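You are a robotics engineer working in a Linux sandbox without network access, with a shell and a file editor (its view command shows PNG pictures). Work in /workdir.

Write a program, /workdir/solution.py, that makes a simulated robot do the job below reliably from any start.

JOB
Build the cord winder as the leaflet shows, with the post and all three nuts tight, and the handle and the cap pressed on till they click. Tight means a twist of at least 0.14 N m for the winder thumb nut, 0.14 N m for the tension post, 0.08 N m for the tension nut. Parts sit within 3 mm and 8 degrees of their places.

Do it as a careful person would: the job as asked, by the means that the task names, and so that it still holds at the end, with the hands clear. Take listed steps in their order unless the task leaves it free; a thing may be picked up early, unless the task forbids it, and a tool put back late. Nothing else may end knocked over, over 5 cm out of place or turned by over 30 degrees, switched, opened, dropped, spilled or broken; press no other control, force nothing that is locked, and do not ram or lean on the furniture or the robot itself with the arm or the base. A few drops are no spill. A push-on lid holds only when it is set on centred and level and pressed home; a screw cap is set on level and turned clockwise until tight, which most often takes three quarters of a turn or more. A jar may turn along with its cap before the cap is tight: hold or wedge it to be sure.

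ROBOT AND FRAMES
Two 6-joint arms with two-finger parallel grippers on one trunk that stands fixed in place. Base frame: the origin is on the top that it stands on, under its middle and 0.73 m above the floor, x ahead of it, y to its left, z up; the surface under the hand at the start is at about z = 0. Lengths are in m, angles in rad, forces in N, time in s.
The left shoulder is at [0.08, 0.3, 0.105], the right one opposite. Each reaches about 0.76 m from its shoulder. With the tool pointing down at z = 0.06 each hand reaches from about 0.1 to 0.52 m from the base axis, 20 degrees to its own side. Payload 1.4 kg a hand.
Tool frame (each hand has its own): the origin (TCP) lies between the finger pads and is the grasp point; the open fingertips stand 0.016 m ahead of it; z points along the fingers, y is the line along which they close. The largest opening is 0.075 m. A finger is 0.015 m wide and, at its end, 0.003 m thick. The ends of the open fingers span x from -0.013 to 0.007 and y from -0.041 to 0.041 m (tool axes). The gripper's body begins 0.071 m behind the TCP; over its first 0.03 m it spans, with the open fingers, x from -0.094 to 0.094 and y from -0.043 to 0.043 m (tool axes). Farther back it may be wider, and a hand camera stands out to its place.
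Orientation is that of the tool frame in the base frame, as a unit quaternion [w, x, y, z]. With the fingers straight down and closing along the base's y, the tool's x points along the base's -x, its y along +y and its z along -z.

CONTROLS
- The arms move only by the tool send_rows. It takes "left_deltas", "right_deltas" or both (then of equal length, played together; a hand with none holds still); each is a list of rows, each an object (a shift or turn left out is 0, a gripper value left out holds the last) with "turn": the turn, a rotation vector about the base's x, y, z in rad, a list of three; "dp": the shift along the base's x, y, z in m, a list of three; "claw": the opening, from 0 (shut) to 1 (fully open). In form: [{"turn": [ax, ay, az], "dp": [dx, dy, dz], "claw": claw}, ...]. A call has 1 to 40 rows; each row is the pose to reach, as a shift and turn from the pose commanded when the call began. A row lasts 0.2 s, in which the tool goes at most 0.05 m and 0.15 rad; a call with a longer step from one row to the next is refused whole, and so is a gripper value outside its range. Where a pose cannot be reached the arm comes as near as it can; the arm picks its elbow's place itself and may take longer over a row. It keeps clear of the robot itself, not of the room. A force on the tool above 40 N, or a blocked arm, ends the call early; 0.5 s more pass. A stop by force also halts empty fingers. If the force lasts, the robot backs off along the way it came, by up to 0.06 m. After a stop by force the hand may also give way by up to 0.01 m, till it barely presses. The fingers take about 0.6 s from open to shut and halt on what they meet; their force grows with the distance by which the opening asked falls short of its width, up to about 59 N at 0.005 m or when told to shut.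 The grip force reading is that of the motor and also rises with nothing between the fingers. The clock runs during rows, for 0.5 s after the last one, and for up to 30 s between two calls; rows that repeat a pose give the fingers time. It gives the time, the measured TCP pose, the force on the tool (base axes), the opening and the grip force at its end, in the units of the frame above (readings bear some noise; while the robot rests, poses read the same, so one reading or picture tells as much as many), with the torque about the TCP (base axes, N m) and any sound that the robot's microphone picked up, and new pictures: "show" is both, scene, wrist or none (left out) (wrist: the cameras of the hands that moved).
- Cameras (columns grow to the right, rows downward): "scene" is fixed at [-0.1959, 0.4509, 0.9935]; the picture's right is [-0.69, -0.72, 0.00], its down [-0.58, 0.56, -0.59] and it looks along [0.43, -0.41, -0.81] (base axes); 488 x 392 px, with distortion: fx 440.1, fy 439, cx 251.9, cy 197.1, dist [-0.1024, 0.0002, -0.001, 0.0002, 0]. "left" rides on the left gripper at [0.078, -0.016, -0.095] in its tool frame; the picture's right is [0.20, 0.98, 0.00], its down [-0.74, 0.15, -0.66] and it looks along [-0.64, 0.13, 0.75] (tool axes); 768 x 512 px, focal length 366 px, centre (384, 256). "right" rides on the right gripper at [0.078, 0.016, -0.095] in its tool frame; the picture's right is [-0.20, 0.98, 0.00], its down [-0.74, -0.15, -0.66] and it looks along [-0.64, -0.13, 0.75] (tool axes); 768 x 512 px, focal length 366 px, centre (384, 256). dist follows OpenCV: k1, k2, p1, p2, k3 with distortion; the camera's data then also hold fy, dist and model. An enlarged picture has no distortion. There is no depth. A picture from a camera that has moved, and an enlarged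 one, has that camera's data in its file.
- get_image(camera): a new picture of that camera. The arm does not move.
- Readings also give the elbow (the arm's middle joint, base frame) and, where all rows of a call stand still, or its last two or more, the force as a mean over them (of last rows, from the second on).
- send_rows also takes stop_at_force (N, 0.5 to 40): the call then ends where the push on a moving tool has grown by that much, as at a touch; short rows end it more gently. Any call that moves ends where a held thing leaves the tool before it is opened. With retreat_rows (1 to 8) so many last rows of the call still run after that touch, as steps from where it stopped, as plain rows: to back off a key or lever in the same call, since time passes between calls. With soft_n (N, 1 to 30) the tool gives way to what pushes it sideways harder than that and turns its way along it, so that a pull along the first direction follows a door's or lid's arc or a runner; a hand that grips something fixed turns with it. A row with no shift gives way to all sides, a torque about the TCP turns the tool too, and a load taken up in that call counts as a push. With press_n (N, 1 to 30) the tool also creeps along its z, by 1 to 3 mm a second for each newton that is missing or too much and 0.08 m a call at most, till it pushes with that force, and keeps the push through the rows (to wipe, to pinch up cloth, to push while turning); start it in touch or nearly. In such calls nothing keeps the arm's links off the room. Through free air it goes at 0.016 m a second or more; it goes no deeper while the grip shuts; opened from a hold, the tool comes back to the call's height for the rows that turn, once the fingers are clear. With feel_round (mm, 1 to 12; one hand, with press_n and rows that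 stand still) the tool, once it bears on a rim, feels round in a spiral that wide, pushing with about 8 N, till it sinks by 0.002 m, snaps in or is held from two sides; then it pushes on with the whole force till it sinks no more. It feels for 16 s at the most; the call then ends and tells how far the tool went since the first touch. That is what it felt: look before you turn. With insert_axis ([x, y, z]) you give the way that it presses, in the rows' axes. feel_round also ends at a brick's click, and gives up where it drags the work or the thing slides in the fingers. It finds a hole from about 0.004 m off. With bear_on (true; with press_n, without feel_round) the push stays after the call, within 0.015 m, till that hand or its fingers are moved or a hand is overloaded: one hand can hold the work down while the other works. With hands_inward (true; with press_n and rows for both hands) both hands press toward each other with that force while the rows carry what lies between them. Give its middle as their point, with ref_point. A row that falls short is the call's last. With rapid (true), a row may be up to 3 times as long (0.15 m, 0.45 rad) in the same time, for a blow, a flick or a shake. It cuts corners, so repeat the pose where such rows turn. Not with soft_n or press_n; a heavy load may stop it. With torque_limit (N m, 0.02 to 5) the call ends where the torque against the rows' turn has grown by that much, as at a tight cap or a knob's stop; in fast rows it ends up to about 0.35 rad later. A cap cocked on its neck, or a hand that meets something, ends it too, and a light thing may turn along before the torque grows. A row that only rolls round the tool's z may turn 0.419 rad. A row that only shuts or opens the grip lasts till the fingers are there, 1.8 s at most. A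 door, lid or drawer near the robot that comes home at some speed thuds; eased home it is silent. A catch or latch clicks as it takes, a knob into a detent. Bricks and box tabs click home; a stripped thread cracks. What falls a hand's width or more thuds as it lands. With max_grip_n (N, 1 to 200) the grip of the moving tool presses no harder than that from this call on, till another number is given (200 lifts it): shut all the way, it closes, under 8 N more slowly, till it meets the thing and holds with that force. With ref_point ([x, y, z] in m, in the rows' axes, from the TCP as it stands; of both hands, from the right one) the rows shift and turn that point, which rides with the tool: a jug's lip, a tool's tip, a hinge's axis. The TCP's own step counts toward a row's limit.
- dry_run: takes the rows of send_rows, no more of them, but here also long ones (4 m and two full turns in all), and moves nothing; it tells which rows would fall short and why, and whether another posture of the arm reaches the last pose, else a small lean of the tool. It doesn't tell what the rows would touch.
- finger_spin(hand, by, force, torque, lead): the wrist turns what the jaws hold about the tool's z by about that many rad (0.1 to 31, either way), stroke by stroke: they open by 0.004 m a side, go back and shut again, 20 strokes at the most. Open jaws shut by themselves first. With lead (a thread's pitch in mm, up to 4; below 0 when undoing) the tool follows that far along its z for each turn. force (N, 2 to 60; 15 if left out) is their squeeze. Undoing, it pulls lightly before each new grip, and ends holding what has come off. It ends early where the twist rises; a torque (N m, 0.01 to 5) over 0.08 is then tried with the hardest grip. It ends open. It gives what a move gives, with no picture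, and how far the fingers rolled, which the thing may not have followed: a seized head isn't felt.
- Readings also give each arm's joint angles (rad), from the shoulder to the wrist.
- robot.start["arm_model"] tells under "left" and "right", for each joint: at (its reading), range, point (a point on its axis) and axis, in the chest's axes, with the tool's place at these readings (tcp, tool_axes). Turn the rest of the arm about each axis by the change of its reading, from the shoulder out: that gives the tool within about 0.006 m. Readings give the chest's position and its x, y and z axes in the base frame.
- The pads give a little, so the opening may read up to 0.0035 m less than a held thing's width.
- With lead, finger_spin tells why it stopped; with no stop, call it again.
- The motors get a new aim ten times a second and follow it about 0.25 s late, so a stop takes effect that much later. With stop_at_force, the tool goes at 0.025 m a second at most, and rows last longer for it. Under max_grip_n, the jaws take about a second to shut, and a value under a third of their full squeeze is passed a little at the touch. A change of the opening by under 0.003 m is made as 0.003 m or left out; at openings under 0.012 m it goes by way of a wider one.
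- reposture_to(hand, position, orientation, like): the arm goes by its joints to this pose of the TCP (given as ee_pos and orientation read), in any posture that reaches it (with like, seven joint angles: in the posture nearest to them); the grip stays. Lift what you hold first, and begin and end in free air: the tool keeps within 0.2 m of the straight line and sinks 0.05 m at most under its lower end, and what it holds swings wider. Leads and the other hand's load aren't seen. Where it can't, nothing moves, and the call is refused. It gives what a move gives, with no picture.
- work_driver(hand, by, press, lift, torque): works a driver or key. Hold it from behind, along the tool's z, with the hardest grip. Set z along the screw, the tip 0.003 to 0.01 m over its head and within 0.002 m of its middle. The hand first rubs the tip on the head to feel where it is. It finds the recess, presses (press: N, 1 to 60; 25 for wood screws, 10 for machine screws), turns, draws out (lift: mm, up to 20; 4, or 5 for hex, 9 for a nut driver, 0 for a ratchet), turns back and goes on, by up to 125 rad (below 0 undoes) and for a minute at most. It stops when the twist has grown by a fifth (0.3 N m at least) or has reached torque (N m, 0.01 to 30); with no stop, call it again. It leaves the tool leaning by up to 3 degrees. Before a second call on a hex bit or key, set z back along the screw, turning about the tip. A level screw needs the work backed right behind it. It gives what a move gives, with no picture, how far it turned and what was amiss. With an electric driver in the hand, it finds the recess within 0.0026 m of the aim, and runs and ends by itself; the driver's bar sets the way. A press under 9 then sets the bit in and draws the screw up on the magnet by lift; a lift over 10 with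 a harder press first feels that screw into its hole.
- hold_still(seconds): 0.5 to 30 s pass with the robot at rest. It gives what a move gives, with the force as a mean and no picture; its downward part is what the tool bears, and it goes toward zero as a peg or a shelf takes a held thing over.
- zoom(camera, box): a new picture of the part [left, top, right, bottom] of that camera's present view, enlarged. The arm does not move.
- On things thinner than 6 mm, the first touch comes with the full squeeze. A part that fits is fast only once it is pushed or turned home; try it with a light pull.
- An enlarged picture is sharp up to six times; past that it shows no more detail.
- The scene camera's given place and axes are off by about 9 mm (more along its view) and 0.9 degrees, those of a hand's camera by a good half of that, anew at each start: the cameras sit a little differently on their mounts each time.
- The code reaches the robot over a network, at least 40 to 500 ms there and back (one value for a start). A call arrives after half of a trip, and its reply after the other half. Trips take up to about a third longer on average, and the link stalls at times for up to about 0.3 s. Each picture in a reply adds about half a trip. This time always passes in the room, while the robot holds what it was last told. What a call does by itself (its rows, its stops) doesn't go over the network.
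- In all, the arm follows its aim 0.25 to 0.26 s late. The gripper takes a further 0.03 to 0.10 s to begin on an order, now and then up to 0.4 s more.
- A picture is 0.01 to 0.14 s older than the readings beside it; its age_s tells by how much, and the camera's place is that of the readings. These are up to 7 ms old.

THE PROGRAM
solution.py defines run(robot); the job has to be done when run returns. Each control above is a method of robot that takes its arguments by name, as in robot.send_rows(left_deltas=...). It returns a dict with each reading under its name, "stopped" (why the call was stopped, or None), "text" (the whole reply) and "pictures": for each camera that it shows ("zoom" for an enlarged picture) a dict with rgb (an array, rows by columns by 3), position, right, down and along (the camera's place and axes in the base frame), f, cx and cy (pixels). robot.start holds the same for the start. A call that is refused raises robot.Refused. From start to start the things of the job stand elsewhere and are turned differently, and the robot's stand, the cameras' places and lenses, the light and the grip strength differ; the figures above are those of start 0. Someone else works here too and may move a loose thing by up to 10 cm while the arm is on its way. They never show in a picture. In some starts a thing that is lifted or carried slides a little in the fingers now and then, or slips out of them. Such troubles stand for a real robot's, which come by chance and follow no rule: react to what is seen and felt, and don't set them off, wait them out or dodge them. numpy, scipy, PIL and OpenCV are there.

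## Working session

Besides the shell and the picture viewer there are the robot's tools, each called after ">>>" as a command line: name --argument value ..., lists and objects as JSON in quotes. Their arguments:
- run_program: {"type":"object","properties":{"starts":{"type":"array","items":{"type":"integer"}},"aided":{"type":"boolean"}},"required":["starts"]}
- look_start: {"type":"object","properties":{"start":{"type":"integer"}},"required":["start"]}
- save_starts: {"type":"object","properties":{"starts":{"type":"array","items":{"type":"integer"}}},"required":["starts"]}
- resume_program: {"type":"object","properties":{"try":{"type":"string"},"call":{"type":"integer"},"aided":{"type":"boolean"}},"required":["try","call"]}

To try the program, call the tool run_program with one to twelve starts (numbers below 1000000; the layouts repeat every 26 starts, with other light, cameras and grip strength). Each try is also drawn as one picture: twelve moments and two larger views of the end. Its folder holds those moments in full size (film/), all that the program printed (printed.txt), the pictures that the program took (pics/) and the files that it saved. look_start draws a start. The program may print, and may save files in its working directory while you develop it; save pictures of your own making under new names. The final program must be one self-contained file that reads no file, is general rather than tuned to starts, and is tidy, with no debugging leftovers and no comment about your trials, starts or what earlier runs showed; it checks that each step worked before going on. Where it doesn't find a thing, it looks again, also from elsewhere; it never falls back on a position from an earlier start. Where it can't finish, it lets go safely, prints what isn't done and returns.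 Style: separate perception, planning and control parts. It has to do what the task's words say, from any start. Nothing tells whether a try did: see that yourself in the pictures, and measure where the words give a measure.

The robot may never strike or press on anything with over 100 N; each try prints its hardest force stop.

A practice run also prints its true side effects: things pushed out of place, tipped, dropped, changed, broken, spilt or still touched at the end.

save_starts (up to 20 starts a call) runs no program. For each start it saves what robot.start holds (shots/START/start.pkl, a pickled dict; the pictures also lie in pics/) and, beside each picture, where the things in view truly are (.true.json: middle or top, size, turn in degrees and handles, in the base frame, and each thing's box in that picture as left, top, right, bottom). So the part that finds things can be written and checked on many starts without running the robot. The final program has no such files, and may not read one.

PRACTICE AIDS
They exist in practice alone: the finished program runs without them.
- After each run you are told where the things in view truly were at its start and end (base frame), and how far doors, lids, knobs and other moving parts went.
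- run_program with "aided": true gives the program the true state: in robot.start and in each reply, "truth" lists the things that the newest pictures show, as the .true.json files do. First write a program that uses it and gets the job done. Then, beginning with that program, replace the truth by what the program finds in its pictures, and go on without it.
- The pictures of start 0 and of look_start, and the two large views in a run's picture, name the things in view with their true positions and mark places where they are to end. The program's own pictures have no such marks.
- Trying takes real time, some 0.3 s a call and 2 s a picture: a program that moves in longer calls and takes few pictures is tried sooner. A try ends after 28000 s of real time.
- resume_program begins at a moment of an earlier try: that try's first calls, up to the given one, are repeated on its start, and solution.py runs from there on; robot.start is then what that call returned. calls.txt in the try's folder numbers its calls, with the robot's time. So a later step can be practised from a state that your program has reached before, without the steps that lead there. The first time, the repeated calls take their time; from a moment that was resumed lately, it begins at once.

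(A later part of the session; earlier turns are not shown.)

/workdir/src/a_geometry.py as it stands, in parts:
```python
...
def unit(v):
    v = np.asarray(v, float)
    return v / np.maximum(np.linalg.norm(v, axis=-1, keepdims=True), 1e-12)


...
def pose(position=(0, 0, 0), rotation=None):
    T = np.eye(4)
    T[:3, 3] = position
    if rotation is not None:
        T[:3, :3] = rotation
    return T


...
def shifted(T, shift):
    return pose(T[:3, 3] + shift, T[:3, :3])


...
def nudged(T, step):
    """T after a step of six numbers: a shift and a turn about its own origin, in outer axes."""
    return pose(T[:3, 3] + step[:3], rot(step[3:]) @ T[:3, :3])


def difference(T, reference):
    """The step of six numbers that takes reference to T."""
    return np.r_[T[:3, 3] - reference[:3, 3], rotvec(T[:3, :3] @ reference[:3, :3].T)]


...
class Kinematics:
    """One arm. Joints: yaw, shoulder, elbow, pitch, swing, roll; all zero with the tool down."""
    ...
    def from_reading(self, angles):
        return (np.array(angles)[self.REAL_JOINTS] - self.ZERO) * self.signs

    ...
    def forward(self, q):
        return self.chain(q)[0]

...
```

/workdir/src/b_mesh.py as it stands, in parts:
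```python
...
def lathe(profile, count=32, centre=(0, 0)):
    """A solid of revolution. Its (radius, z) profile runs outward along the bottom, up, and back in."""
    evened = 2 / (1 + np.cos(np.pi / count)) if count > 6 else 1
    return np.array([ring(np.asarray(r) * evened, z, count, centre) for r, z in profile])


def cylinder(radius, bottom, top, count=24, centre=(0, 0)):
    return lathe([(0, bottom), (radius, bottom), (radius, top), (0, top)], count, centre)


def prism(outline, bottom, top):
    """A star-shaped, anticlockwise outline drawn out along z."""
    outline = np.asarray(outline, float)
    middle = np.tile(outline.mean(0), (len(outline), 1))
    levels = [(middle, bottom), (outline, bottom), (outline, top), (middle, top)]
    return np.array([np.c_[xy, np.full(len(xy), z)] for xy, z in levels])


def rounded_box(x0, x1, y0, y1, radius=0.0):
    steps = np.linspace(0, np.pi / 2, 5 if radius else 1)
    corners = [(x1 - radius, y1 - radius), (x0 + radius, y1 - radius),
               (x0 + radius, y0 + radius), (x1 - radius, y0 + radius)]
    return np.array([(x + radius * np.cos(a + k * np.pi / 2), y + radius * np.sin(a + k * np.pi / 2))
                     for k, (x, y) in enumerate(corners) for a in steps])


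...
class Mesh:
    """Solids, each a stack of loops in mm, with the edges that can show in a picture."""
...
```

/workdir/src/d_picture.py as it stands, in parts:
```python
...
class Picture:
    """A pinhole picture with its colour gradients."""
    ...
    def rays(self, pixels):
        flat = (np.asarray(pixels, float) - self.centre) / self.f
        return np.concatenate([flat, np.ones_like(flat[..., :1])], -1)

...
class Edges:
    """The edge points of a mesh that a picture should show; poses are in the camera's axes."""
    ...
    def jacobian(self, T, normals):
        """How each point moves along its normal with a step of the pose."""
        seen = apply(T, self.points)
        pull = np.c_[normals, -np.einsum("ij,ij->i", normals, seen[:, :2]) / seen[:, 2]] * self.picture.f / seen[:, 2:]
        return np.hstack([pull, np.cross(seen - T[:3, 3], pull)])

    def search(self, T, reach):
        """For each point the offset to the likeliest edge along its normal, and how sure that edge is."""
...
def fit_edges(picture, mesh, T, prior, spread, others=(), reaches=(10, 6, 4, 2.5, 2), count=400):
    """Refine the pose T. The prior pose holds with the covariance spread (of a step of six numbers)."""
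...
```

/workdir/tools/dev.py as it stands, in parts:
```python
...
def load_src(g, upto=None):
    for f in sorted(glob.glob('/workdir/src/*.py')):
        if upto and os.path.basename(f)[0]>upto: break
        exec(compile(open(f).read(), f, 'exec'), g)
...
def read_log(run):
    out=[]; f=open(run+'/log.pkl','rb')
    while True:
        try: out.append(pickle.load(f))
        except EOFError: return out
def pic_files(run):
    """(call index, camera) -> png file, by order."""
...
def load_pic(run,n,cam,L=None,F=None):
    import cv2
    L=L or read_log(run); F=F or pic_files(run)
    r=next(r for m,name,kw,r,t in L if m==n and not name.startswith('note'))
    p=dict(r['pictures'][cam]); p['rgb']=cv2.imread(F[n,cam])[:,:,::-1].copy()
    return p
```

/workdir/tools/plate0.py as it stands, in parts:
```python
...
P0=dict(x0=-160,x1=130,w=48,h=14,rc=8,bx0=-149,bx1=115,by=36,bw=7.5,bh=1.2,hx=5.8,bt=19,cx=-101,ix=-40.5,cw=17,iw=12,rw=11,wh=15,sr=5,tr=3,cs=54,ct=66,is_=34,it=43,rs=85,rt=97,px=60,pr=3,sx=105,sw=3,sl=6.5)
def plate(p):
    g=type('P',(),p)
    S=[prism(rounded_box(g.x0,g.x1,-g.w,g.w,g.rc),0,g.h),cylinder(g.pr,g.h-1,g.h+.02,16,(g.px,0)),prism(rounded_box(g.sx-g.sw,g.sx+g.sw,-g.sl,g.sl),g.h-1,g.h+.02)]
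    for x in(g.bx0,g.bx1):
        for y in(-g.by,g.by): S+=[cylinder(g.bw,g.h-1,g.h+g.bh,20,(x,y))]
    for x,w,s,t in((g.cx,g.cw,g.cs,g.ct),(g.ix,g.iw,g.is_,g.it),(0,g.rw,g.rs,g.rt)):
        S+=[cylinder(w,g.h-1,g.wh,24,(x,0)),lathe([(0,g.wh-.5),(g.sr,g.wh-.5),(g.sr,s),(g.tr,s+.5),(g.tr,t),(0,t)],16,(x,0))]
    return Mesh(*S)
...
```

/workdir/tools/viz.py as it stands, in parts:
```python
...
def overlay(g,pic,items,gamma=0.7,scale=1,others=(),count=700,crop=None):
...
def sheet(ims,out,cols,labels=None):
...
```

View /workdir/v/a.png

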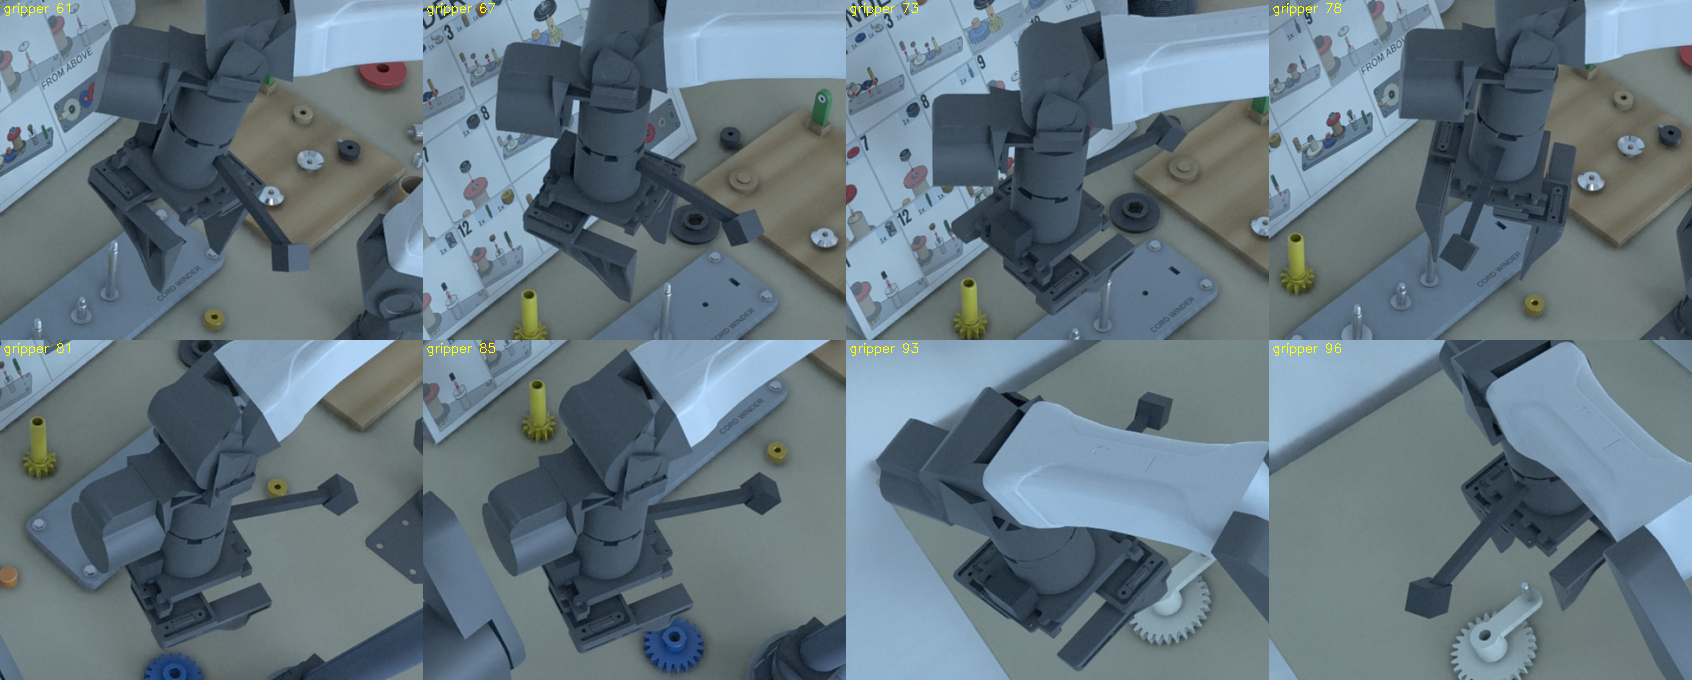

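```bash
cd /workdir; rm -f v/a.png; python3 - <<'E'
import sys; sys.path.insert(0,'/workdir/tools')
import dev,viz,cv2,numpy as np
run='runs/006_start0'; L=dev.read_log(run); F=dev.pic_files(run)
ims=[]
for n in (32,36):
    im=cv2.imread(F[n,'right'])[170:,100:740]; im=(255*np.clip(im/170.,0,1)**.7).astype(np.uint8)
    ims.append(cv2.resize(im,None,fx=2,fy=2,interpolation=cv2.INTER_CUBIC))
viz.sheet(ims,'v/a.png',1)
E
```

```text
(no output)
```

View /workdir/v/a.png

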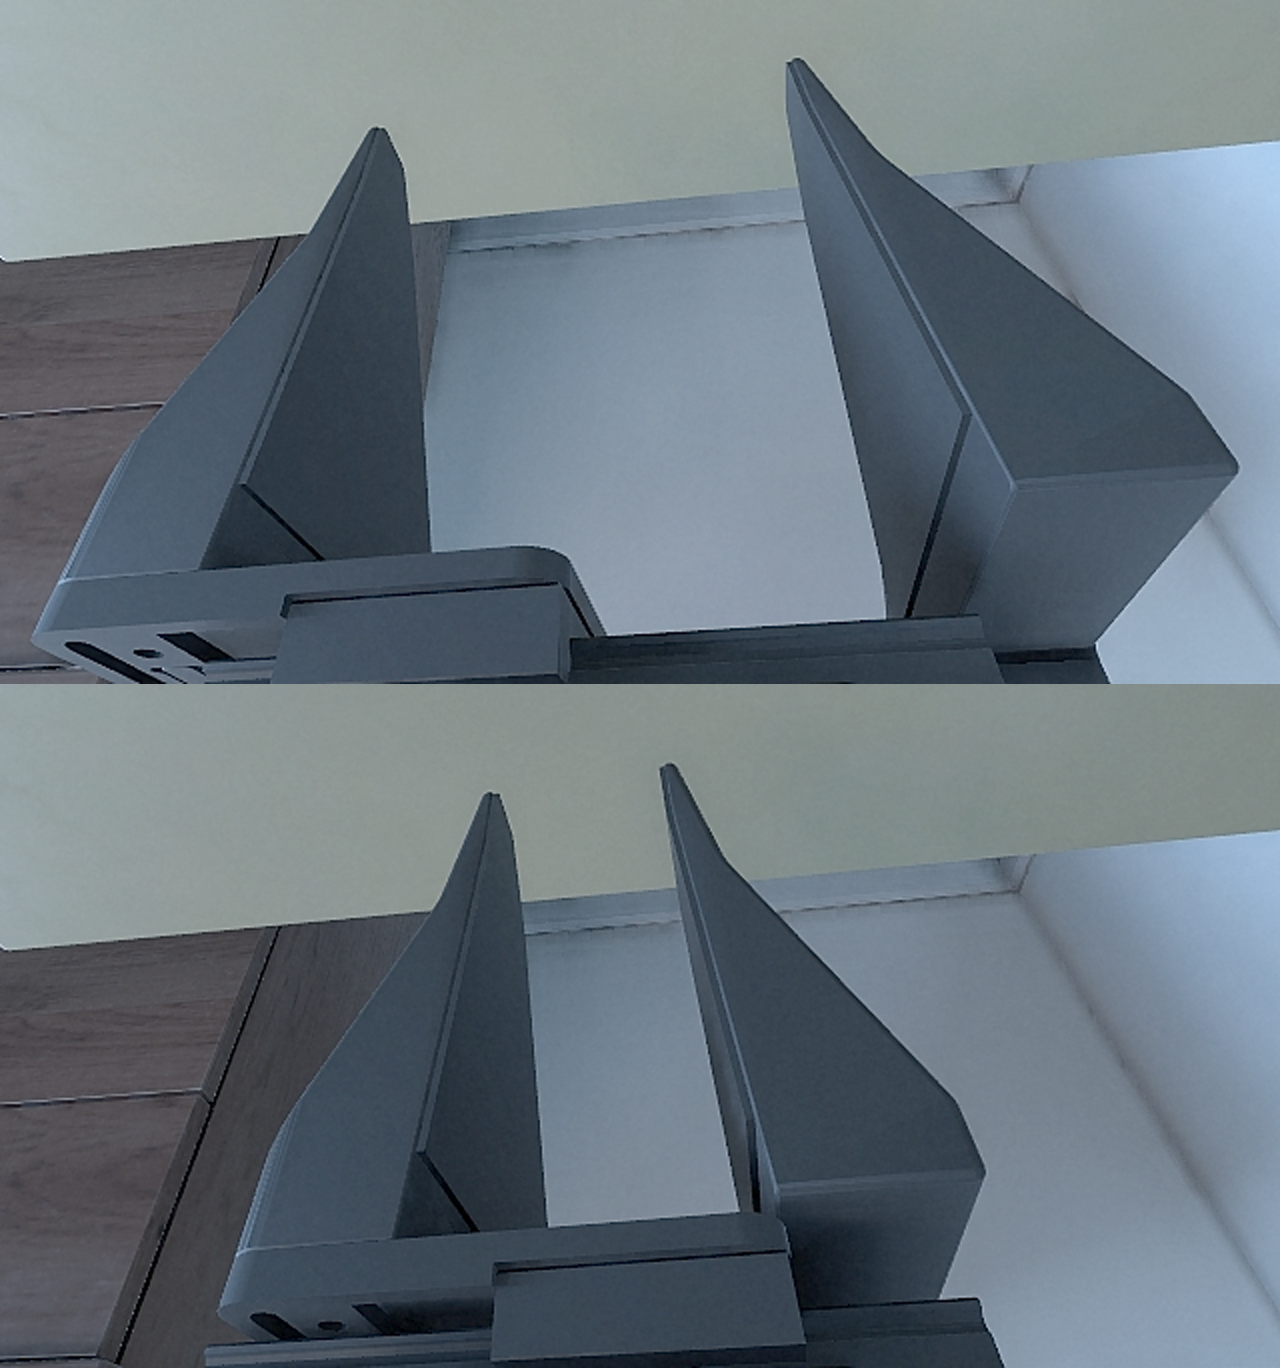

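```bash
cd /workdir; cat > tools/hdr.py <<'E'
import sys,time,pickle,json,glob,os; sys.path.insert(0,'/workdir/tools')
import dev,viz; dev.load_src(globals())
np.set_printoptions(precision=2,suppress=True,linewidth=170)
U6=np.array([1e3]*3+[1/DEG]*3)
E
python3 - <<'E'
exec(open('/workdir/tools/hdr.py').read())
M,_=pickle.load(open('v/e2.pkl','rb')); print(M*1000)
pic=Picture(dev.load_pic('runs/006_start0',32,'right'))
pts={'+tipin':((790,62),(662,767)),'+tipout':((803,61),(674,765)),'+tipback':((787,110),(668,810)),'+knee':((878,153),(724,858)),'+upper':((1188,392),(957,1100)),'+top':((1239,466),(986,1170)),'+intop':((1015,487),(778,1188)),'+pad':((964,416),(748,1122)),'+back':((882,570),(736,1190)),
'-tip':((385,129),(498,795)),'-tipout':((371,129),(484,795)),'-tipback':((404,168),(512,832)),'-pad':((246,484),(426,1151)),'-upper':((140,434),(305,1090)),'-knee':((322,213),(441,905)),'-base':((60,583),(237,1250)),'-inbase':((201,568),(393,1236)),'-carr':((30,642),(217,1308)),'-blk':((285,597),(493,1264)),'-blk2':((560,585),(790,1250)),'-carr2':((545,547),(765,1213))}
for k,(a,b) in pts.items():
    s=1 if k[0]=='+' else -1; A=np.zeros((3,3)); B=np.zeros(3); rs=[]
    for (u,v),g in ((a,.0749),((b[0],b[1]-684),.030)):
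        d=unit(M[:3,:3]@pic.rays([100+(u+.5)/2-.5,170+(v+.5)/2-.5])); o=M[:3,3]-s*g/2*EY; P=np.eye(3)-np.outer(d,d); A+=P; B+=P@o
        rs.append(o-d*o[1]/d[1])
    print(k,np.linalg.solve(A,B)*1e3)
E
```

```text
[[-202.   -739.25 -642.43   77.46]
 [ 979.39 -152.07 -132.96   15.86]
 [   0.59 -656.04  754.73  -95.18]
 [   0.      0.      0.   1000.  ]]
+tipin [ 1.47  2.4  14.17]
+tipout [ 1.55  4.53 13.86]
+tipback [-10.99   2.38  17.08]
+knee [  1.06   9.25 -11.84]
+upper [  0.02  27.05 -53.49]
+top [  0.1   26.83 -61.23]
+intop [  0.73   6.73 -61.52]
+pad [  0.5    5.1  -53.84]
+back [-30.93   0.8  -52.14]
-tip [-0.04  1.43 16.5 ]
-tipout [ 0.69 -1.07 16.21]
-tipback [-9.63  1.74 16.37]
-pad [  1.66  -1.4  -53.87]
-upper [  4.7  -16.95 -46.68]
-knee [-4.21 -8.19 -3.62]
-base [ -0.99 -23.38 -62.1 ]
-inbase [  1.01  -3.94 -62.78]
-carr [ -0.74 -23.35 -68.11]
-blk [  1.55   7.56 -66.63]
-blk2 [  0.4   36.63 -67.12]
-carr2 [  0.34  35.   -63.42]
```

```bash
cd /workdir; cat > tools/pfit.py <<'E'
def param_fit(build,params,groups,free,reaches=(8,5,4,3,2.5,2,2),count=600,psig=2.0,verbose=True):
    """groups: dicts with T, views=[(picture, arg, others[, pre])], spread(6x6); build(params,arg)->Mesh"""
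    params=dict(params); p0=np.array([params[k] for k in free],float)
    for g in groups: g.setdefault('prior',g['T'].copy())
    for reach in reaches:
        cache={}
        def meshes(arg):
            if arg not in cache:
                m=build(params,arg); cache[arg]=(m,np.array([(build({**params,k:params[k]+.01},arg).vertices-m.vertices)/.01 for k in free]).reshape(len(free),-1,3))
            return cache[arg]
        data=[]
        for g in groups:
            Js=[];Ks=[];os_=[];ws=[]
            for pic,arg,others in g['views']:
                m,dV=meshes(arg); e=Edges(pic,m,g['T'],others,count); ends,al=m.last_samples
                if len(e)<8: continue
                ends,al=ends[e.keep],al[e.keep]
                o,w,nrm=e.search(g['T'],reach); J=e.jacobian(g['T'],nrm)
                dP=dV[:,ends[:,0]]*(1-al)[:,None]+dV[:,ends[:,1]]*al[:,None]
                Ks.append(np.einsum('kni,ni->nk',dP,J[:,:3]@g['T'][:3,:3])); Js.append(J); os_.append(o); ws.append(w)
            data.append((np.vstack(Js),np.vstack(Ks),np.hstack(os_),np.hstack(ws)) if Js else None)
        sc=max(.3*reach,.6); dp=np.zeros(len(free)); steps=[np.zeros(6) for g in groups]
        for it in range(6):
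            H=np.eye(len(free))/psig**2; b=-(np.array([params[k] for k in free])-p0)/psig**2; keep=[]
            for g,d,s in zip(groups,data,steps):
                if d is None: keep.append(None); continue
                J,K,o,w=d; r=o-J@s-K@dp; a=w/(1+(r/sc)**2)**1.5/sc**2*.2
                g['support']=(w*(abs(r)<1.2)).mean()
                Fm=np.linalg.inv(g['spread']); A=np.linalg.inv((J.T*a)@J+Fm); B=(J.T*a)@K; c=J.T@(a*o)-Fm@difference(g['T'],g['prior'])
                g['info']=(J.T*a)@J
                H+=(K.T*a)@K-B.T@A@B; b+=K.T@(a*o)-B.T@A@c; keep.append((A,B,c))
            dp=np.linalg.solve(H,b); steps=[np.zeros(6) if k is None else k[0]@(k[2]-k[1]@dp) for k in keep]
        for k,v in zip(free,dp): params[k]+=v
        for g,s in zip(groups,steps): g['T']=nudged(g['T'],s)
    if verbose:
        sd=np.sqrt(np.diag(np.linalg.inv(H)))
        print(' '.join(f'{k}={params[k]:.2f}'+(f'(±{s:.1f})' if s>.25 else '') for k,s in zip(free,sd)))
        print('support',np.array([g.get('support',0) for g in groups]))
    return params
class NS:
    def __init__(s,d): s.__dict__.update(d)
E
cat > tools/fingers0.py <<'E'
exec(open('/workdir/tools/hdr.py').read()); exec(open('/workdir/tools/pfit.py').read())
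FP=dict(yi0=0,t0=2.8,xb0=-11,zk=-11.8,yk=7.5,zu=-53.5,yu=25,zt=-61.5,yt=25,yi1=3.7,xb1=-36,zc=-62.5,zd=-68,yc=33,xc=0.)
def fingers(p,gap):
    g=NS(p); S=[]
    def level(z,yo):
        a=(16-z)/(16-g.zt); yi=g.yi0+(g.yi1-g.yi0)*a; xb=g.xb0+(g.xb1-g.xb0)*a
        return [(0,yi,z),(0,yo,z),(xb,yi+(yo-yi)*.5,z),(xb,yi,z)]
    L=np.array([level(g.zt,g.yt),level(g.zu,g.yu),level(g.zk,g.yk),level(16,g.t0)])
    L=np.concatenate([np.broadcast_to(L[:1].mean(1,keepdims=True),(1,4,3)),L,np.broadcast_to(L[-1:].mean(1,keepdims=True),(1,4,3))])
    L=L+[0,gap*500,0]
    return Mesh(L,(L*[1,-1,1])[:,::-1])
def body(gap):
    return Mesh(prism(rounded_box(-90,2,-gap*500-24,-gap*500+36),-75,-60.5),prism(rounded_box(-90,-6,-45,45),-100,-66))
def nominal_mount(d,side):
    k=Kinematics(side,d); q=k.from_reading(d[side+'_joint angles']); return inv(k.forward(q))@Picture(d['pictures'][side]).read_pose
if __name__=='__main__':
    groups=[]; run='/workdir/runs/006_start0'; L=dev.read_log(run); F=dev.pic_files(run)
    M,_=pickle.load(open('v/e2.pkl','rb')); sp=np.diag([.006]*3+[.012]*3)**2
    v=[]
    T=inv(M)@pose([.0005,.002,0])
    for n,gap in((32,.0749),(34,.053),(36,.03),(38,.011)):
        v.append((Picture(dev.load_pic(run,n,'right',L,F)),gap,[(body(gap),T)])); v.append((Picture(dev.load_pic(run,n+1,'zoom',L,F)),gap,[(body(gap),T)]))
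    groups.append(dict(T=T,views=v,spread=sp*100,M=M))
    p=param_fit(fingers,FP,groups,'yi0 t0 xb0 zk yk zu yu zt yt yi1 xb1'.split(),reaches=(12,8,6,4,3,2,2,2))
    print(difference(M@groups[0]['T'],np.eye(4))*U6)
    ims=[viz.overlay(globals(),pic,[(fingers(p,gap),groups[0]['T'])],others=o,count=900) for pic,gap,o in (v[0],v[5])]
    for s in range(13):
        d=pickle.load(open(f'shots/{s}/start.pkl','rb'))
        for side in('left','right'):
            M=nominal_mount(d,side); pic=Picture(d['pictures'][side]); T=inv(M); m=fingers(p,.0749)
            best=max((fit_edges(pic,m,shifted(T,o),T,sp,[(body(.0749),T)],reaches=(24,16,10,6,4,2.5,2)) for o in ([0,0,0],[.004,0,0],[-.004,0,0],[0,.004,0],[0,-.004,0])),key=lambda f:f.support)
            print(s,side,round(pic.f,1),'%.2f'%best.support,difference(M@best.pose,np.eye(4))*U6, difference(inv(best.pose),M)[:3]*1e3)
            groups.append(dict(T=best.pose,views=[(pic,.0749,[(body(.0749),best.pose)])],spread=sp*4,M=M))
    D=np.array([difference(g['M']@g['T'],np.eye(4))*U6 for g in groups[1:]]); print(D.mean(0),D.std(0))
    pickle.dump((p,groups[0]['T']),open('v/fingers.pkl','wb'))
    viz.sheet(ims,'v/a.png',2)
E
rm -f v/a.png; python3 tools/fingers0.py
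```

```text
yi0=-0.02 t0=2.66 xb0=-13.87(±0.3) zk=-12.00(±0.3) yk=7.45 zu=-53.61(±0.3) yu=24.52 zt=-60.79 yt=24.44 yi1=4.07 xb1=-35.11(±1.0)
support [0.55]
[ 1.62  2.01 -0.38  0.11  0.01  0.99]
0 left 366.4 0.38 [ 1.6   3.77  2.65 -0.06 -0.44  0.01] [-2.36 -3.68 -3.26]
0 right 366.4 0.43 [ 1.49  1.86 -1.12  0.02  0.25  0.12] [-1.04 -2.05  1.46]
1 left 366.4 0.28 [ 8.97 -0.38  1.6   0.16 -0.63 -0.38] [-9.94  0.56 -2.31]
1 right 366.4 0.29 [ 2.18 -2.5   1.22  0.41 -0.12  0.02] [-2.37  1.78 -1.51]
2 left 366.4 0.24 [ 1.38 -2.52 -0.15 -0.09  0.04 -0.11] [-1.28  2.83  0.18]
2 right 366.4 0.44 [ 0.19  2.92  1.93  0.27 -0.14  0.57] [-0.31 -4.14 -2.18]
3 left 366.4 0.51 [ 8.35  2.99 -3.16 -0.3  -0.99 -0.59] [-9.75 -1.79  1.88]
3 right 366.4 0.44 [ 2.4   5.28 -1.2   0.48  0.26 -0.2 ] [-2.01 -5.8   1.46]
4 left 366.4 0.39 [ 1.93  2.41  0.47  0.   -0.02 -0.09] [-1.92 -2.3  -0.49]
4 right 366.4 0.22 [ 4.16  4.74  0.97 -0.01  0.07 -0.04] [-4.06 -4.66 -0.89]
5 left 366.4 0.22 [-0.75  3.17  1.51  0.11 -0.13 -0.  ] [ 0.54 -3.35 -1.65]
5 right 366.4 0.38 [ 5.17 -1.47  4.3   0.29 -0.    0.57] [-5.01  0.25 -4.39]
6 left 366.4 0.23 [ 4.09 -1.27  4.82  0.32 -0.22 -0.27] [-4.4   1.07 -5.02]
6 right 366.4 0.47 [ 4.13 -2.25 -2.    0.03 -0.01  0.47] [-4.    1.6   1.98]
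7 left 366.4 0.47 [ 4.81 -0.3  -4.41 -0.37 -0.42  0.05] [-5.49  0.82  3.78]
7 right 366.4 0.39 [ 6.45  0.27 -5.25 -0.07 -0.33 -0.52] [-7.12  0.49  4.86]
8 left 366.4 0.35 [ 5.91  1.88  0.02 -0.39 -0.54 -0.38] [-6.69 -0.75 -0.82]
8 right 366.4 0.37 [ 6.6  -3.96 -3.92  0.12 -0.34 -1.01] [-7.49  5.    3.46]
9 left 366.4 0.28 [ 1.63 -0.86  2.37 -0.32  0.17 -0.35] [-1.24  1.89 -2.23]
9 right 366.4 0.33 [ 1.86 -2.77  1.94  0.24 -0.83 -0.51] [-3.44  3.03 -3.1 ]
10 left 366.4 0.40 [ 1.58  0.43  3.72  0.12 -0.67 -0.39] [-2.63 -0.12 -4.57]
10 right 366.4 0.47 [-0.16 -3.44 -0.48 -0.34 -0.61 -0.09] [-0.89  4.12 -0.23]
11 left 366.4 0.28 [ 1.65 -1.76 -1.34  0.28 -0.21 -0.58] [-1.84  2.08  1.14]
11 right 366.4 0.41 [ 4.52 -1.73  2.19  0.38  0.16 -0.04] [-4.27  1.14 -2.1 ]
12 left 366.4 0.42 [ 5.68  4.48 -0.62 -0.6  -0.38 -0.21] [-6.24 -3.22 -0.07]
12 right 366.4 0.35 [ 9.62 -1.92 -3.23  0.04 -0.19  0.11] [-9.88  1.73  3.  ]
[ 3.67  0.27  0.11  0.03 -0.24 -0.15] [2.77 2.71 2.63 0.27 0.33 0.36]
```

View /workdir/v/a.png

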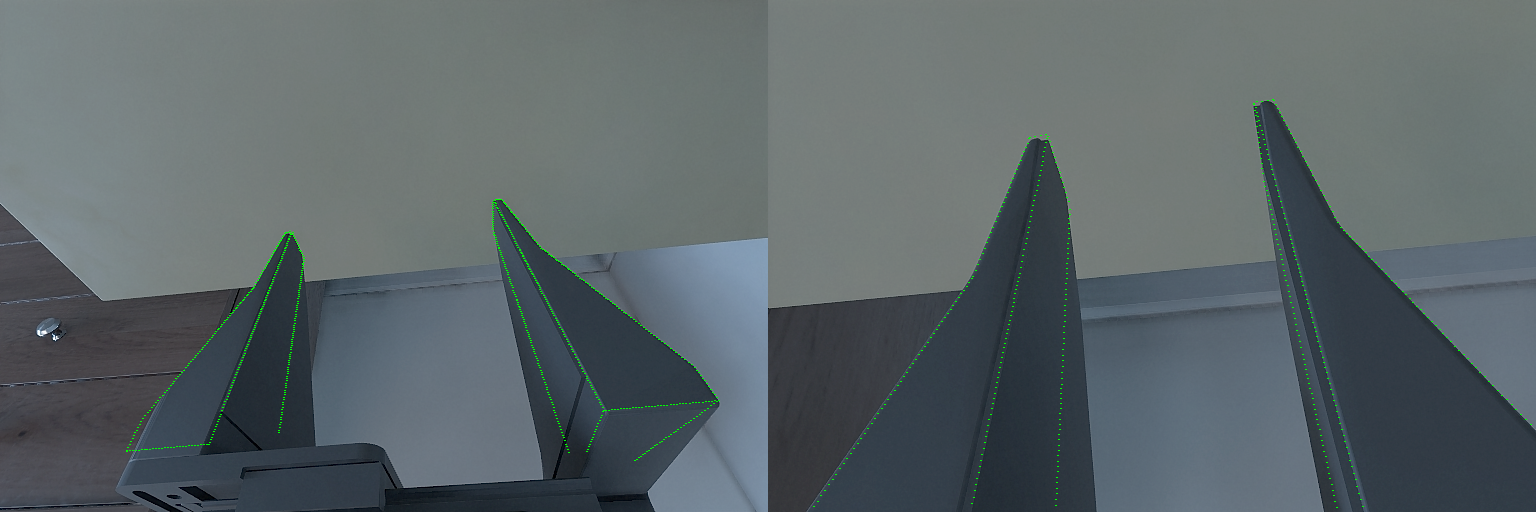

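```bash
cd /workdir; cat > tools/fingers1.py <<'E'
exec(open('/workdir/tools/fingers0.py').read().split("if __name__")[0])
FP=dict(xf=3.7,yi1=4.,xb0=-7.5,xb1=-70,zt=-60.8,t0=2.6,zk=-12,yk=7.45,zu=-53.6,yu=24.5,yt=24.4,t0b=2.6,zkb=-10,ykb=7,zub=-50,yub=22,ytb=24,tip=16)
def fingers(p,gap):
    g=NS(p); S=[]
    def level(z,yo,yb):
        a=(16-z)/(16-g.zt); yi=g.yi1*a; xb=g.xb0+(g.xb1-g.xb0)*a
        return [(g.xf,yi,z),(g.xf,yo,z),(xb,yb,z),(xb,yi,z)]
    for s,(t0,zk,yk,zu,yu,yt) in ((1,(g.t0,g.zk,g.yk,g.zu,g.yu,g.yt)),(-1,(g.t0b,g.zkb,g.ykb,g.zub,g.yub,g.ytb))):
        L=np.array([level(g.zt,yt,yt),level(zu,yu,yu),level(zk,yk,yk),level(g.tip,t0,t0)])
        L=np.concatenate([np.broadcast_to(L[:1].mean(1,keepdims=True),(1,4,3)),L,np.broadcast_to(L[-1:].mean(1,keepdims=True),(1,4,3))])+[0,gap*500,0]
        S.append(L if s>0 else (L*[1,-1,1])[:,::-1])
    return Mesh(*S)
def body(gap):
    return Mesh(prism(rounded_box(-90,5,-gap*500-26,-gap*500+37),-75,-59),prism(rounded_box(-90,-6,-45,45),-100,-66))
if __name__=='__main__':
    groups=[]; run='/workdir/runs/006_start0'; L=dev.read_log(run); F=dev.pic_files(run)
    M,_=pickle.load(open('v/e2.pkl','rb')); sp=np.diag([.003]*3+[.006]*3)**2
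    v=[]; T=pickle.load(open('v/fingers.pkl','rb'))[1]@pose([-.0037,0,0])
    for n,gap in((32,.0749),(34,.053),(36,.03),(38,.011)):
        v.append((Picture(dev.load_pic(run,n,'right',L,F)),gap,[(body(gap),T)])); v.append((Picture(dev.load_pic(run,n+1,'zoom',L,F)),gap,[(body(gap),T)]))
    groups.append(dict(T=T,views=v,spread=sp*4,M=M))
    free='xb0 xb1 zt yi1 t0 zk yk zu yu yt t0b zkb ykb zub yub ytb'.split()
    p=param_fit(fingers,FP,groups,free,reaches=(16,12,8,6,4,3,2,2,2),psig=5)
    print(difference(M@groups[0]['T'],np.eye(4))*U6)
    for rep in range(2):
      groups=groups[:1]
      for s in range(13):
        d=pickle.load(open(f'shots/{s}/start.pkl','rb'))
        for side in('left','right'):
            M=nominal_mount(d,side); pic=Picture(d['pictures'][side]); T=inv(M); m=fingers(p,.0749)
            best=max((fit_edges(pic,m,shifted(T,o),T,sp,[(body(.0749),T)],reaches=(24,16,10,6,4,2.5,2)) for o in ([0,0,0],[.004,0,0],[-.004,0,0],[0,.004,0],[0,-.004,0])),key=lambda f:f.support)
            groups.append(dict(T=best.pose,prior=T,views=[(pic,.0749,[(body(.0749),best.pose)])],spread=sp*2,M=M))
      p=param_fit(fingers,p,groups,free,reaches=(4,3,2,2,2),psig=5)
    D=np.array([difference(g['M']@g['T'],np.eye(4))*U6 for g in groups]); print(D[:3],D[1:].mean(0),D[1:].std(0))
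    pickle.dump((p,groups[0]['T']),open('v/fingers1.pkl','wb'))
    ims=[viz.overlay(globals(),pic,[(fingers(p,gap),g['T'])],others=o,count=700)[150:] for g,(pic,gap,o) in ((groups[0],v[0]),(groups[0],v[5]),(groups[1],groups[1]['views'][0]),(groups[5],groups[5]['views'][0]))]
    viz.sheet(ims,'v/a.png',2)
E
cat > tools/plate1.py <<'E'
exec(open('/workdir/tools/fingers1.py').read().split("if __name__")[0]); exec(open('/workdir/tools/plate0.py').read().split("if __name__")[0].split('linewidth=170)')[1])
fp,TT=pickle.load(open('v/fingers1.pkl','rb')); occ=[(fingers(fp,.075),TT),(body(.075),TT)]
W=pickle.load(open('v/plateW.pkl','rb')); P0.update(x1=127,bx1=116,px=62,sx=106,cw=15.5,iw=10,rw=9.5,bw=6.7,w=47)
run='/workdir/runs/005_start0'; L=dev.read_log(run); F=dev.pic_files(run); m=plate(P0)
groups=[]; rng=np.random.default_rng(0)
for n in [2]+list(range(111,156)):
    pic=Picture(dev.load_pic(run,n,'right',L,F)); T=inv(pic.read_pose)@W; sp=np.diag([.01]*3+[.04]*3)**2
    best=max((fit_edges(pic,m,shifted(T,o),T,sp,occ,reaches=(30,20,12,8,5,3,2),count=500) for o in ([0,0,0],[.01,0,0],[-.01,0,0],[0,.01,0],[0,-.01,0])),key=lambda f:f.support)
    groups.append(dict(T=best.pose,views=[(pic,0,occ)],spread=sp*100,n=n,s=best.support))
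print(np.array([g['s'] for g in groups]))
groups=[g for g in groups if g['s']>.35]
free=[k for k in P0 if k not in('h','bx0','hx','bt')]
p=param_fit(lambda p,a:plate(p),P0,groups,free,count=1200,reaches=(6,4,3,3,2,2,2))
pickle.dump((p,[(g['n'],g['T']) for g in groups]),open('v/plate1.pkl','wb'))
E
rm -f v/a.png; python3 tools/fingers1.py; python3 tools/plate1.py
```

```text
xb0=-10.46(±0.3) xb1=-80.53(±0.6) zt=-61.12 yi1=4.04 t0=2.95 zk=-11.61(±0.3) yk=7.48 zu=-53.46(±0.4) yu=24.31 yt=24.80 t0b=3.12 zkb=-10.60(±0.3) ykb=7.76 zub=-47.53(±0.6) yub=23.14(±0.3) ytb=24.45(±0.3)
support [0.76]
[-2.85  1.94 -0.17  0.22 -0.46  0.65]
xb0=-9.19 xb1=-80.87 zt=-61.48 yi1=4.23 t0=2.93 zk=-11.40 yk=7.52 zu=-53.63 yu=24.69 yt=24.62 t0b=3.04 zkb=-10.59 ykb=7.80 zub=-47.33 yub=23.17 ytb=23.45
support [0.73 0.59 0.84 0.47 0.8  0.2  0.83 0.66 0.85 0.57 0.36 0.41 0.79 0.31 0.88 0.63 0.82 0.59 0.53 0.63 0.61 0.55 0.88 0.56 0.87 0.64 0.79]
xb0=-9.11 xb1=-80.84 zt=-61.46 yi1=4.24 t0=2.95 zk=-11.33 yk=7.52 zu=-53.60 yu=24.70 yt=24.63 t0b=3.05 zkb=-10.59 ykb=7.83 zub=-47.49 yub=23.26 ytb=23.39
support [0.72 0.61 0.83 0.47 0.82 0.26 0.83 0.67 0.85 0.59 0.36 0.33 0.79 0.32 0.88 0.64 0.82 0.55 0.53 0.63 0.63 0.56 0.88 0.55 0.88 0.62 0.8 ]
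[[-2.87  1.9  -0.16  0.09 -0.1   0.51]
 [-2.77  4.29  3.42  0.23 -0.22  0.05]
 [-2.89  1.94 -0.37  0.2  -0.19  0.72]] [ 0.75 -0.19 -1.32  0.37 -0.36  0.3 ] [3.34 3.34 4.63 0.3  0.32 0.49]Traceback (most recent call last):
  File "/workdir/tools/plate1.py", line 1, in <module>
    exec(open('/workdir/tools/fingers1.py').read().split("if __name__")[0]); exec(open('/workdir/tools/plate0.py').read().split("if __name__")[0].split('linewidth=170)')[1])
    ~~~~^^^^^^^^^^^^^^^^^^^^^^^^^^^^^^^^^^^^^^^^^^^^^^^^^^^^^^^^^^^^^^^^^^^
  File "<string>", line 1
    exec(open('/workdir/tools/fingers0.py').read().split("
                                                         ^
SyntaxError: unterminated string literal (detected at line 1)
```

View /workdir/v/a.png

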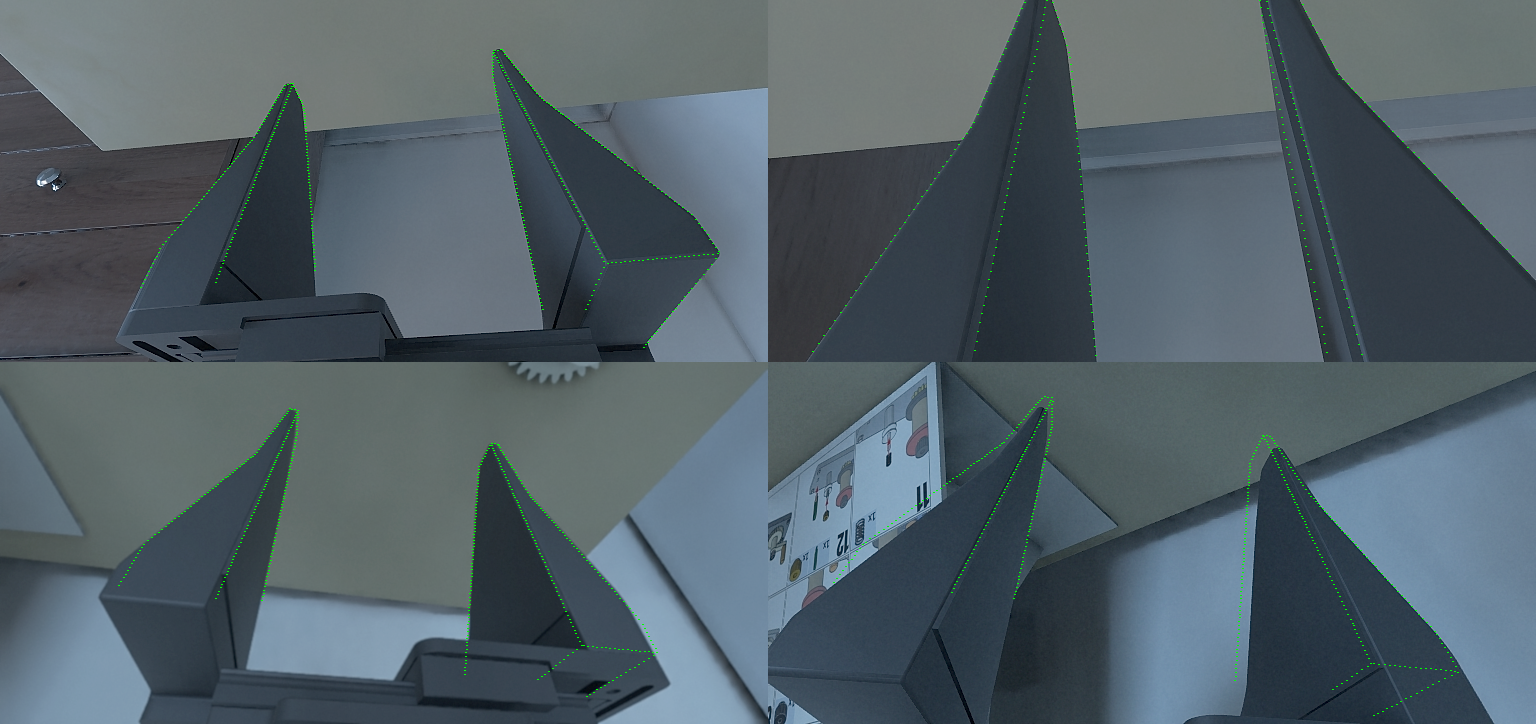

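```bash
cd /workdir; cat >> tools/hdr.py <<'E'
exec(open('/workdir/tools/pfit.py').read()); exec(open('/workdir/tools/shapes.py').read())
E
cat > tools/shapes.py <<'E'
def mirrored(S,side): return [(L*[1,-1,1])[:,::-1] for L in S] if side=='left' else S
def fingers(p,arg):
    gap,side=arg; g=NS(p); S=[]
    def level(z,yo,yb):
        a=(16-z)/(16-g.zt); yi=g.yi1*a; xb=g.xb0+(g.xb1-g.xb0)*a
        return [(g.xf,yi,z),(g.xf,yo,z),(xb,yb,z),(xb,yi,z)]
    for s,(t0,zk,yk,zu,yu,yt) in ((1,(g.t0,g.zk,g.yk,g.zu,g.yu,g.yt)),(-1,(g.t0b,g.zkb,g.ykb,g.zub,g.yub,g.ytb))):
        L=np.array([level(g.zt,yt,yt),level(zu,yu,yu),level(zk,yk,yk),level(g.tip,t0,t0)])
        L=np.concatenate([np.broadcast_to(L[:1].mean(1,keepdims=True),(1,4,3)),L,np.broadcast_to(L[-1:].mean(1,keepdims=True),(1,4,3))])+[0,gap*500,0]
        S.append(L if s>0 else (L*[1,-1,1])[:,::-1])
    return Mesh(*mirrored(S,side))
def body(gap,side):
    return Mesh(*mirrored([prism(rounded_box(-90,5,-gap*500-26,-gap*500+37),-75,-59),prism(rounded_box(-90,-6,-45,45),-100,-66)],side))
def nominal_mount(d,side):
    k=Kinematics(side,d); q=k.from_reading(d[side+'_joint angles']); return inv(k.forward(q))@Picture(d['pictures'][side]).read_pose
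P0=dict(x0=-160,x1=127,w=47,h=14,rc=8,bx0=-149,bx1=116,by=36,bw=6.7,bh=1.2,cx=-101,ix=-40.5,cw=15.5,iw=10,rw=9.5,wh=15,sr=5,tr=3,cs=54,ct=66,is_=34,it=43,rs=85,rt=97,px=62,pr=3,sx=106,sw=3,sl=6.5)
def plate(p,a=0):
    g=NS(p)
    S=[prism(rounded_box(g.x0,g.x1,-g.w,g.w,g.rc),0,g.h),cylinder(g.pr,g.h-1,g.h+.02,16,(g.px,0)),prism(rounded_box(g.sx-g.sw,g.sx+g.sw,-g.sl,g.sl),g.h-1,g.h+.02)]
    for x in(g.bx0,g.bx1):
        for y in(-g.by,g.by): S+=[cylinder(g.bw,g.h-1,g.h+g.bh,20,(x,y))]
    for x,w,s,t in((g.cx,g.cw,g.cs,g.ct),(g.ix,g.iw,g.is_,g.it),(0,g.rw,g.rs,g.rt)):
        S+=[cylinder(w,g.h-1,g.wh,24,(x,0)),lathe([(0,g.wh-.5),(g.sr,g.wh-.5),(g.sr,s),(g.tr,s+.5),(g.tr,t),(0,t)],16,(x,0))]
    return Mesh(*S)
E
cat > tools/fingers2.py <<'E'
exec(open('/workdir/tools/hdr.py').read())
p,T=pickle.load(open('v/fingers1.pkl','rb'))
groups=[]; run='/workdir/runs/006_start0'; L=dev.read_log(run); F=dev.pic_files(run)
M,_=pickle.load(open('v/e2.pkl','rb')); sp=np.diag([.003]*3+[.006]*3)**2; v=[]
for n,gap in((32,.0749),(34,.053),(36,.03),(38,.011)):
    for m,c in((n,'right'),(n+1,'zoom')): v.append((Picture(dev.load_pic(run,m,c,L,F)),(gap,'right'),[(body(gap,'right'),T)]))
groups.append(dict(T=T,views=v,spread=sp*4,M=M))
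free='xb0 xb1 zt yi1 t0 zk yk zu yu yt t0b zkb ykb zub yub ytb'.split()
for s in range(13):
    d=pickle.load(open(f'shots/{s}/start.pkl','rb'))
    for side in('left','right'):
        M=nominal_mount(d,side); pic=Picture(d['pictures'][side]); T=inv(M); m=fingers(p,(.0749,side)); b=body(.0749,side)
        best=max((fit_edges(pic,m,shifted(T,o),T,sp,[(b,T)],reaches=(24,16,10,6,4,2.5,2)) for o in np.vstack([np.zeros(3),np.eye(3)*.005,-np.eye(3)*.005])),key=lambda f:f.support)
        groups.append(dict(T=best.pose,prior=T,views=[(pic,(.0749,side),[(b,best.pose)])],spread=sp*2,M=M))
p=param_fit(fingers,p,groups,free,reaches=(4,3,2,2,2),psig=5)
D=np.array([difference(g['M']@g['T'],np.eye(4))*U6 for g in groups]); print(D[:3],D[1::2].mean(0),D[2::2].mean(0),D[1:].std(0))
pickle.dump((p,groups[0]['T']),open('v/fingers2.pkl','wb'))
E
cat > tools/plate1.py <<'E'
exec(open('/workdir/tools/hdr.py').read())
fp,TT=pickle.load(open('v/fingers2.pkl','rb')); occ=[(fingers(fp,(.075,'right')),TT),(body(.075,'right'),TT)]
W=pickle.load(open('v/plateW.pkl','rb'))
run='/workdir/runs/005_start0'; L=dev.read_log(run); F=dev.pic_files(run); m=plate(P0)
groups=[]
for n in [2]+list(range(111,156)):
    pic=Picture(dev.load_pic(run,n,'right',L,F)); T=inv(pic.read_pose)@W; sp=np.diag([.01]*3+[.04]*3)**2
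    best=max((fit_edges(pic,m,shifted(T,o),T,sp,occ,reaches=(30,20,12,8,5,3,2),count=500) for o in ([0,0,0],[.01,0,0],[-.01,0,0],[0,.01,0],[0,-.01,0])),key=lambda f:f.support)
    groups.append(dict(T=best.pose,views=[(pic,0,occ)],spread=sp*100,n=n,s=best.support))
print(np.array([g['s'] for g in groups]))
groups=[g for g in groups if g['s']>.4]
free=[k for k in P0 if k not in('h','bx0')]
p=param_fit(plate,P0,groups,free,count=1200,reaches=(6,4,3,3,2,2,2))
pickle.dump((p,[(g['n'],g['T']) for g in groups]),open('v/plate1.pkl','wb'))
E
python3 tools/fingers2.py; python3 tools/plate1.py
```

```text
xb0=-8.94 xb1=-80.83 zt=-61.39 yi1=4.24 t0=3.00 zk=-11.10 yk=7.53 zu=-53.51 yu=24.77 yt=24.72 t0b=3.07 zkb=-10.43 ykb=7.78 zub=-47.37 yub=23.11 ytb=23.44
support [0.71 0.82 0.82 0.52 0.87 0.31 0.82 0.72 0.86 0.8  0.36 0.81 0.78 0.25 0.88 0.71 0.82 0.78 0.52 0.81 0.62 0.65 0.89 0.62 0.88 0.85 0.8 ]
[[-2.91  1.89 -0.19  0.06 -0.09  0.56]
 [-2.89  3.86  3.39 -0.23 -0.87 -0.44]
 [-2.92  1.93 -0.38  0.15 -0.17  0.72]] [ 0.47  0.8  -0.27 -0.38 -0.42 -0.42] [ 0.4  -1.27 -1.8   0.43 -0.39  0.61] [3.47 3.23 5.07 0.53 0.33 0.66]
[0.7  0.67 0.68 0.74 0.7  0.69 0.69 0.74 0.71 0.72 0.69 0.67 0.65 0.61 0.58 0.73 0.8  0.7  0.67 0.69 0.74 0.66 0.57 0.75 0.66 0.79 0.7  0.59 0.67 0.7  0.66 0.67 0.72
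 0.73 0.66 0.69 0.66 0.72 0.82 0.69 0.71 0.78 0.71 0.67 0.8  0.73]
x0=-160.49 x1=128.72 w=48.54 rc=9.82 bx1=117.14 by=36.62 bw=4.87 bh=4.48 cx=-102.39 ix=-41.04 cw=15.18 iw=10.14 rw=9.10 wh=16.05 sr=5.04 tr=3.07 cs=55.57 ct=64.68 is_=35.22 it=42.74 rs=87.99 rt=97.46 px=63.22 pr=3.31 sx=107.97 sw=2.98 sl=6.54
support [0.82 0.83 0.8  0.96 0.79 0.82 0.82 0.83 0.79 0.73 0.8  0.81 0.8  0.79 0.79 0.85 0.94 0.84 0.76 0.73 0.86 0.78 0.75 0.83 0.78 0.97 0.84 0.78 0.82 0.78 0.79 0.78 0.79
 0.74 0.81 0.8  0.8  0.87 0.8  0.79 0.8  0.84 0.86 0.75 0.97 0.78]
```

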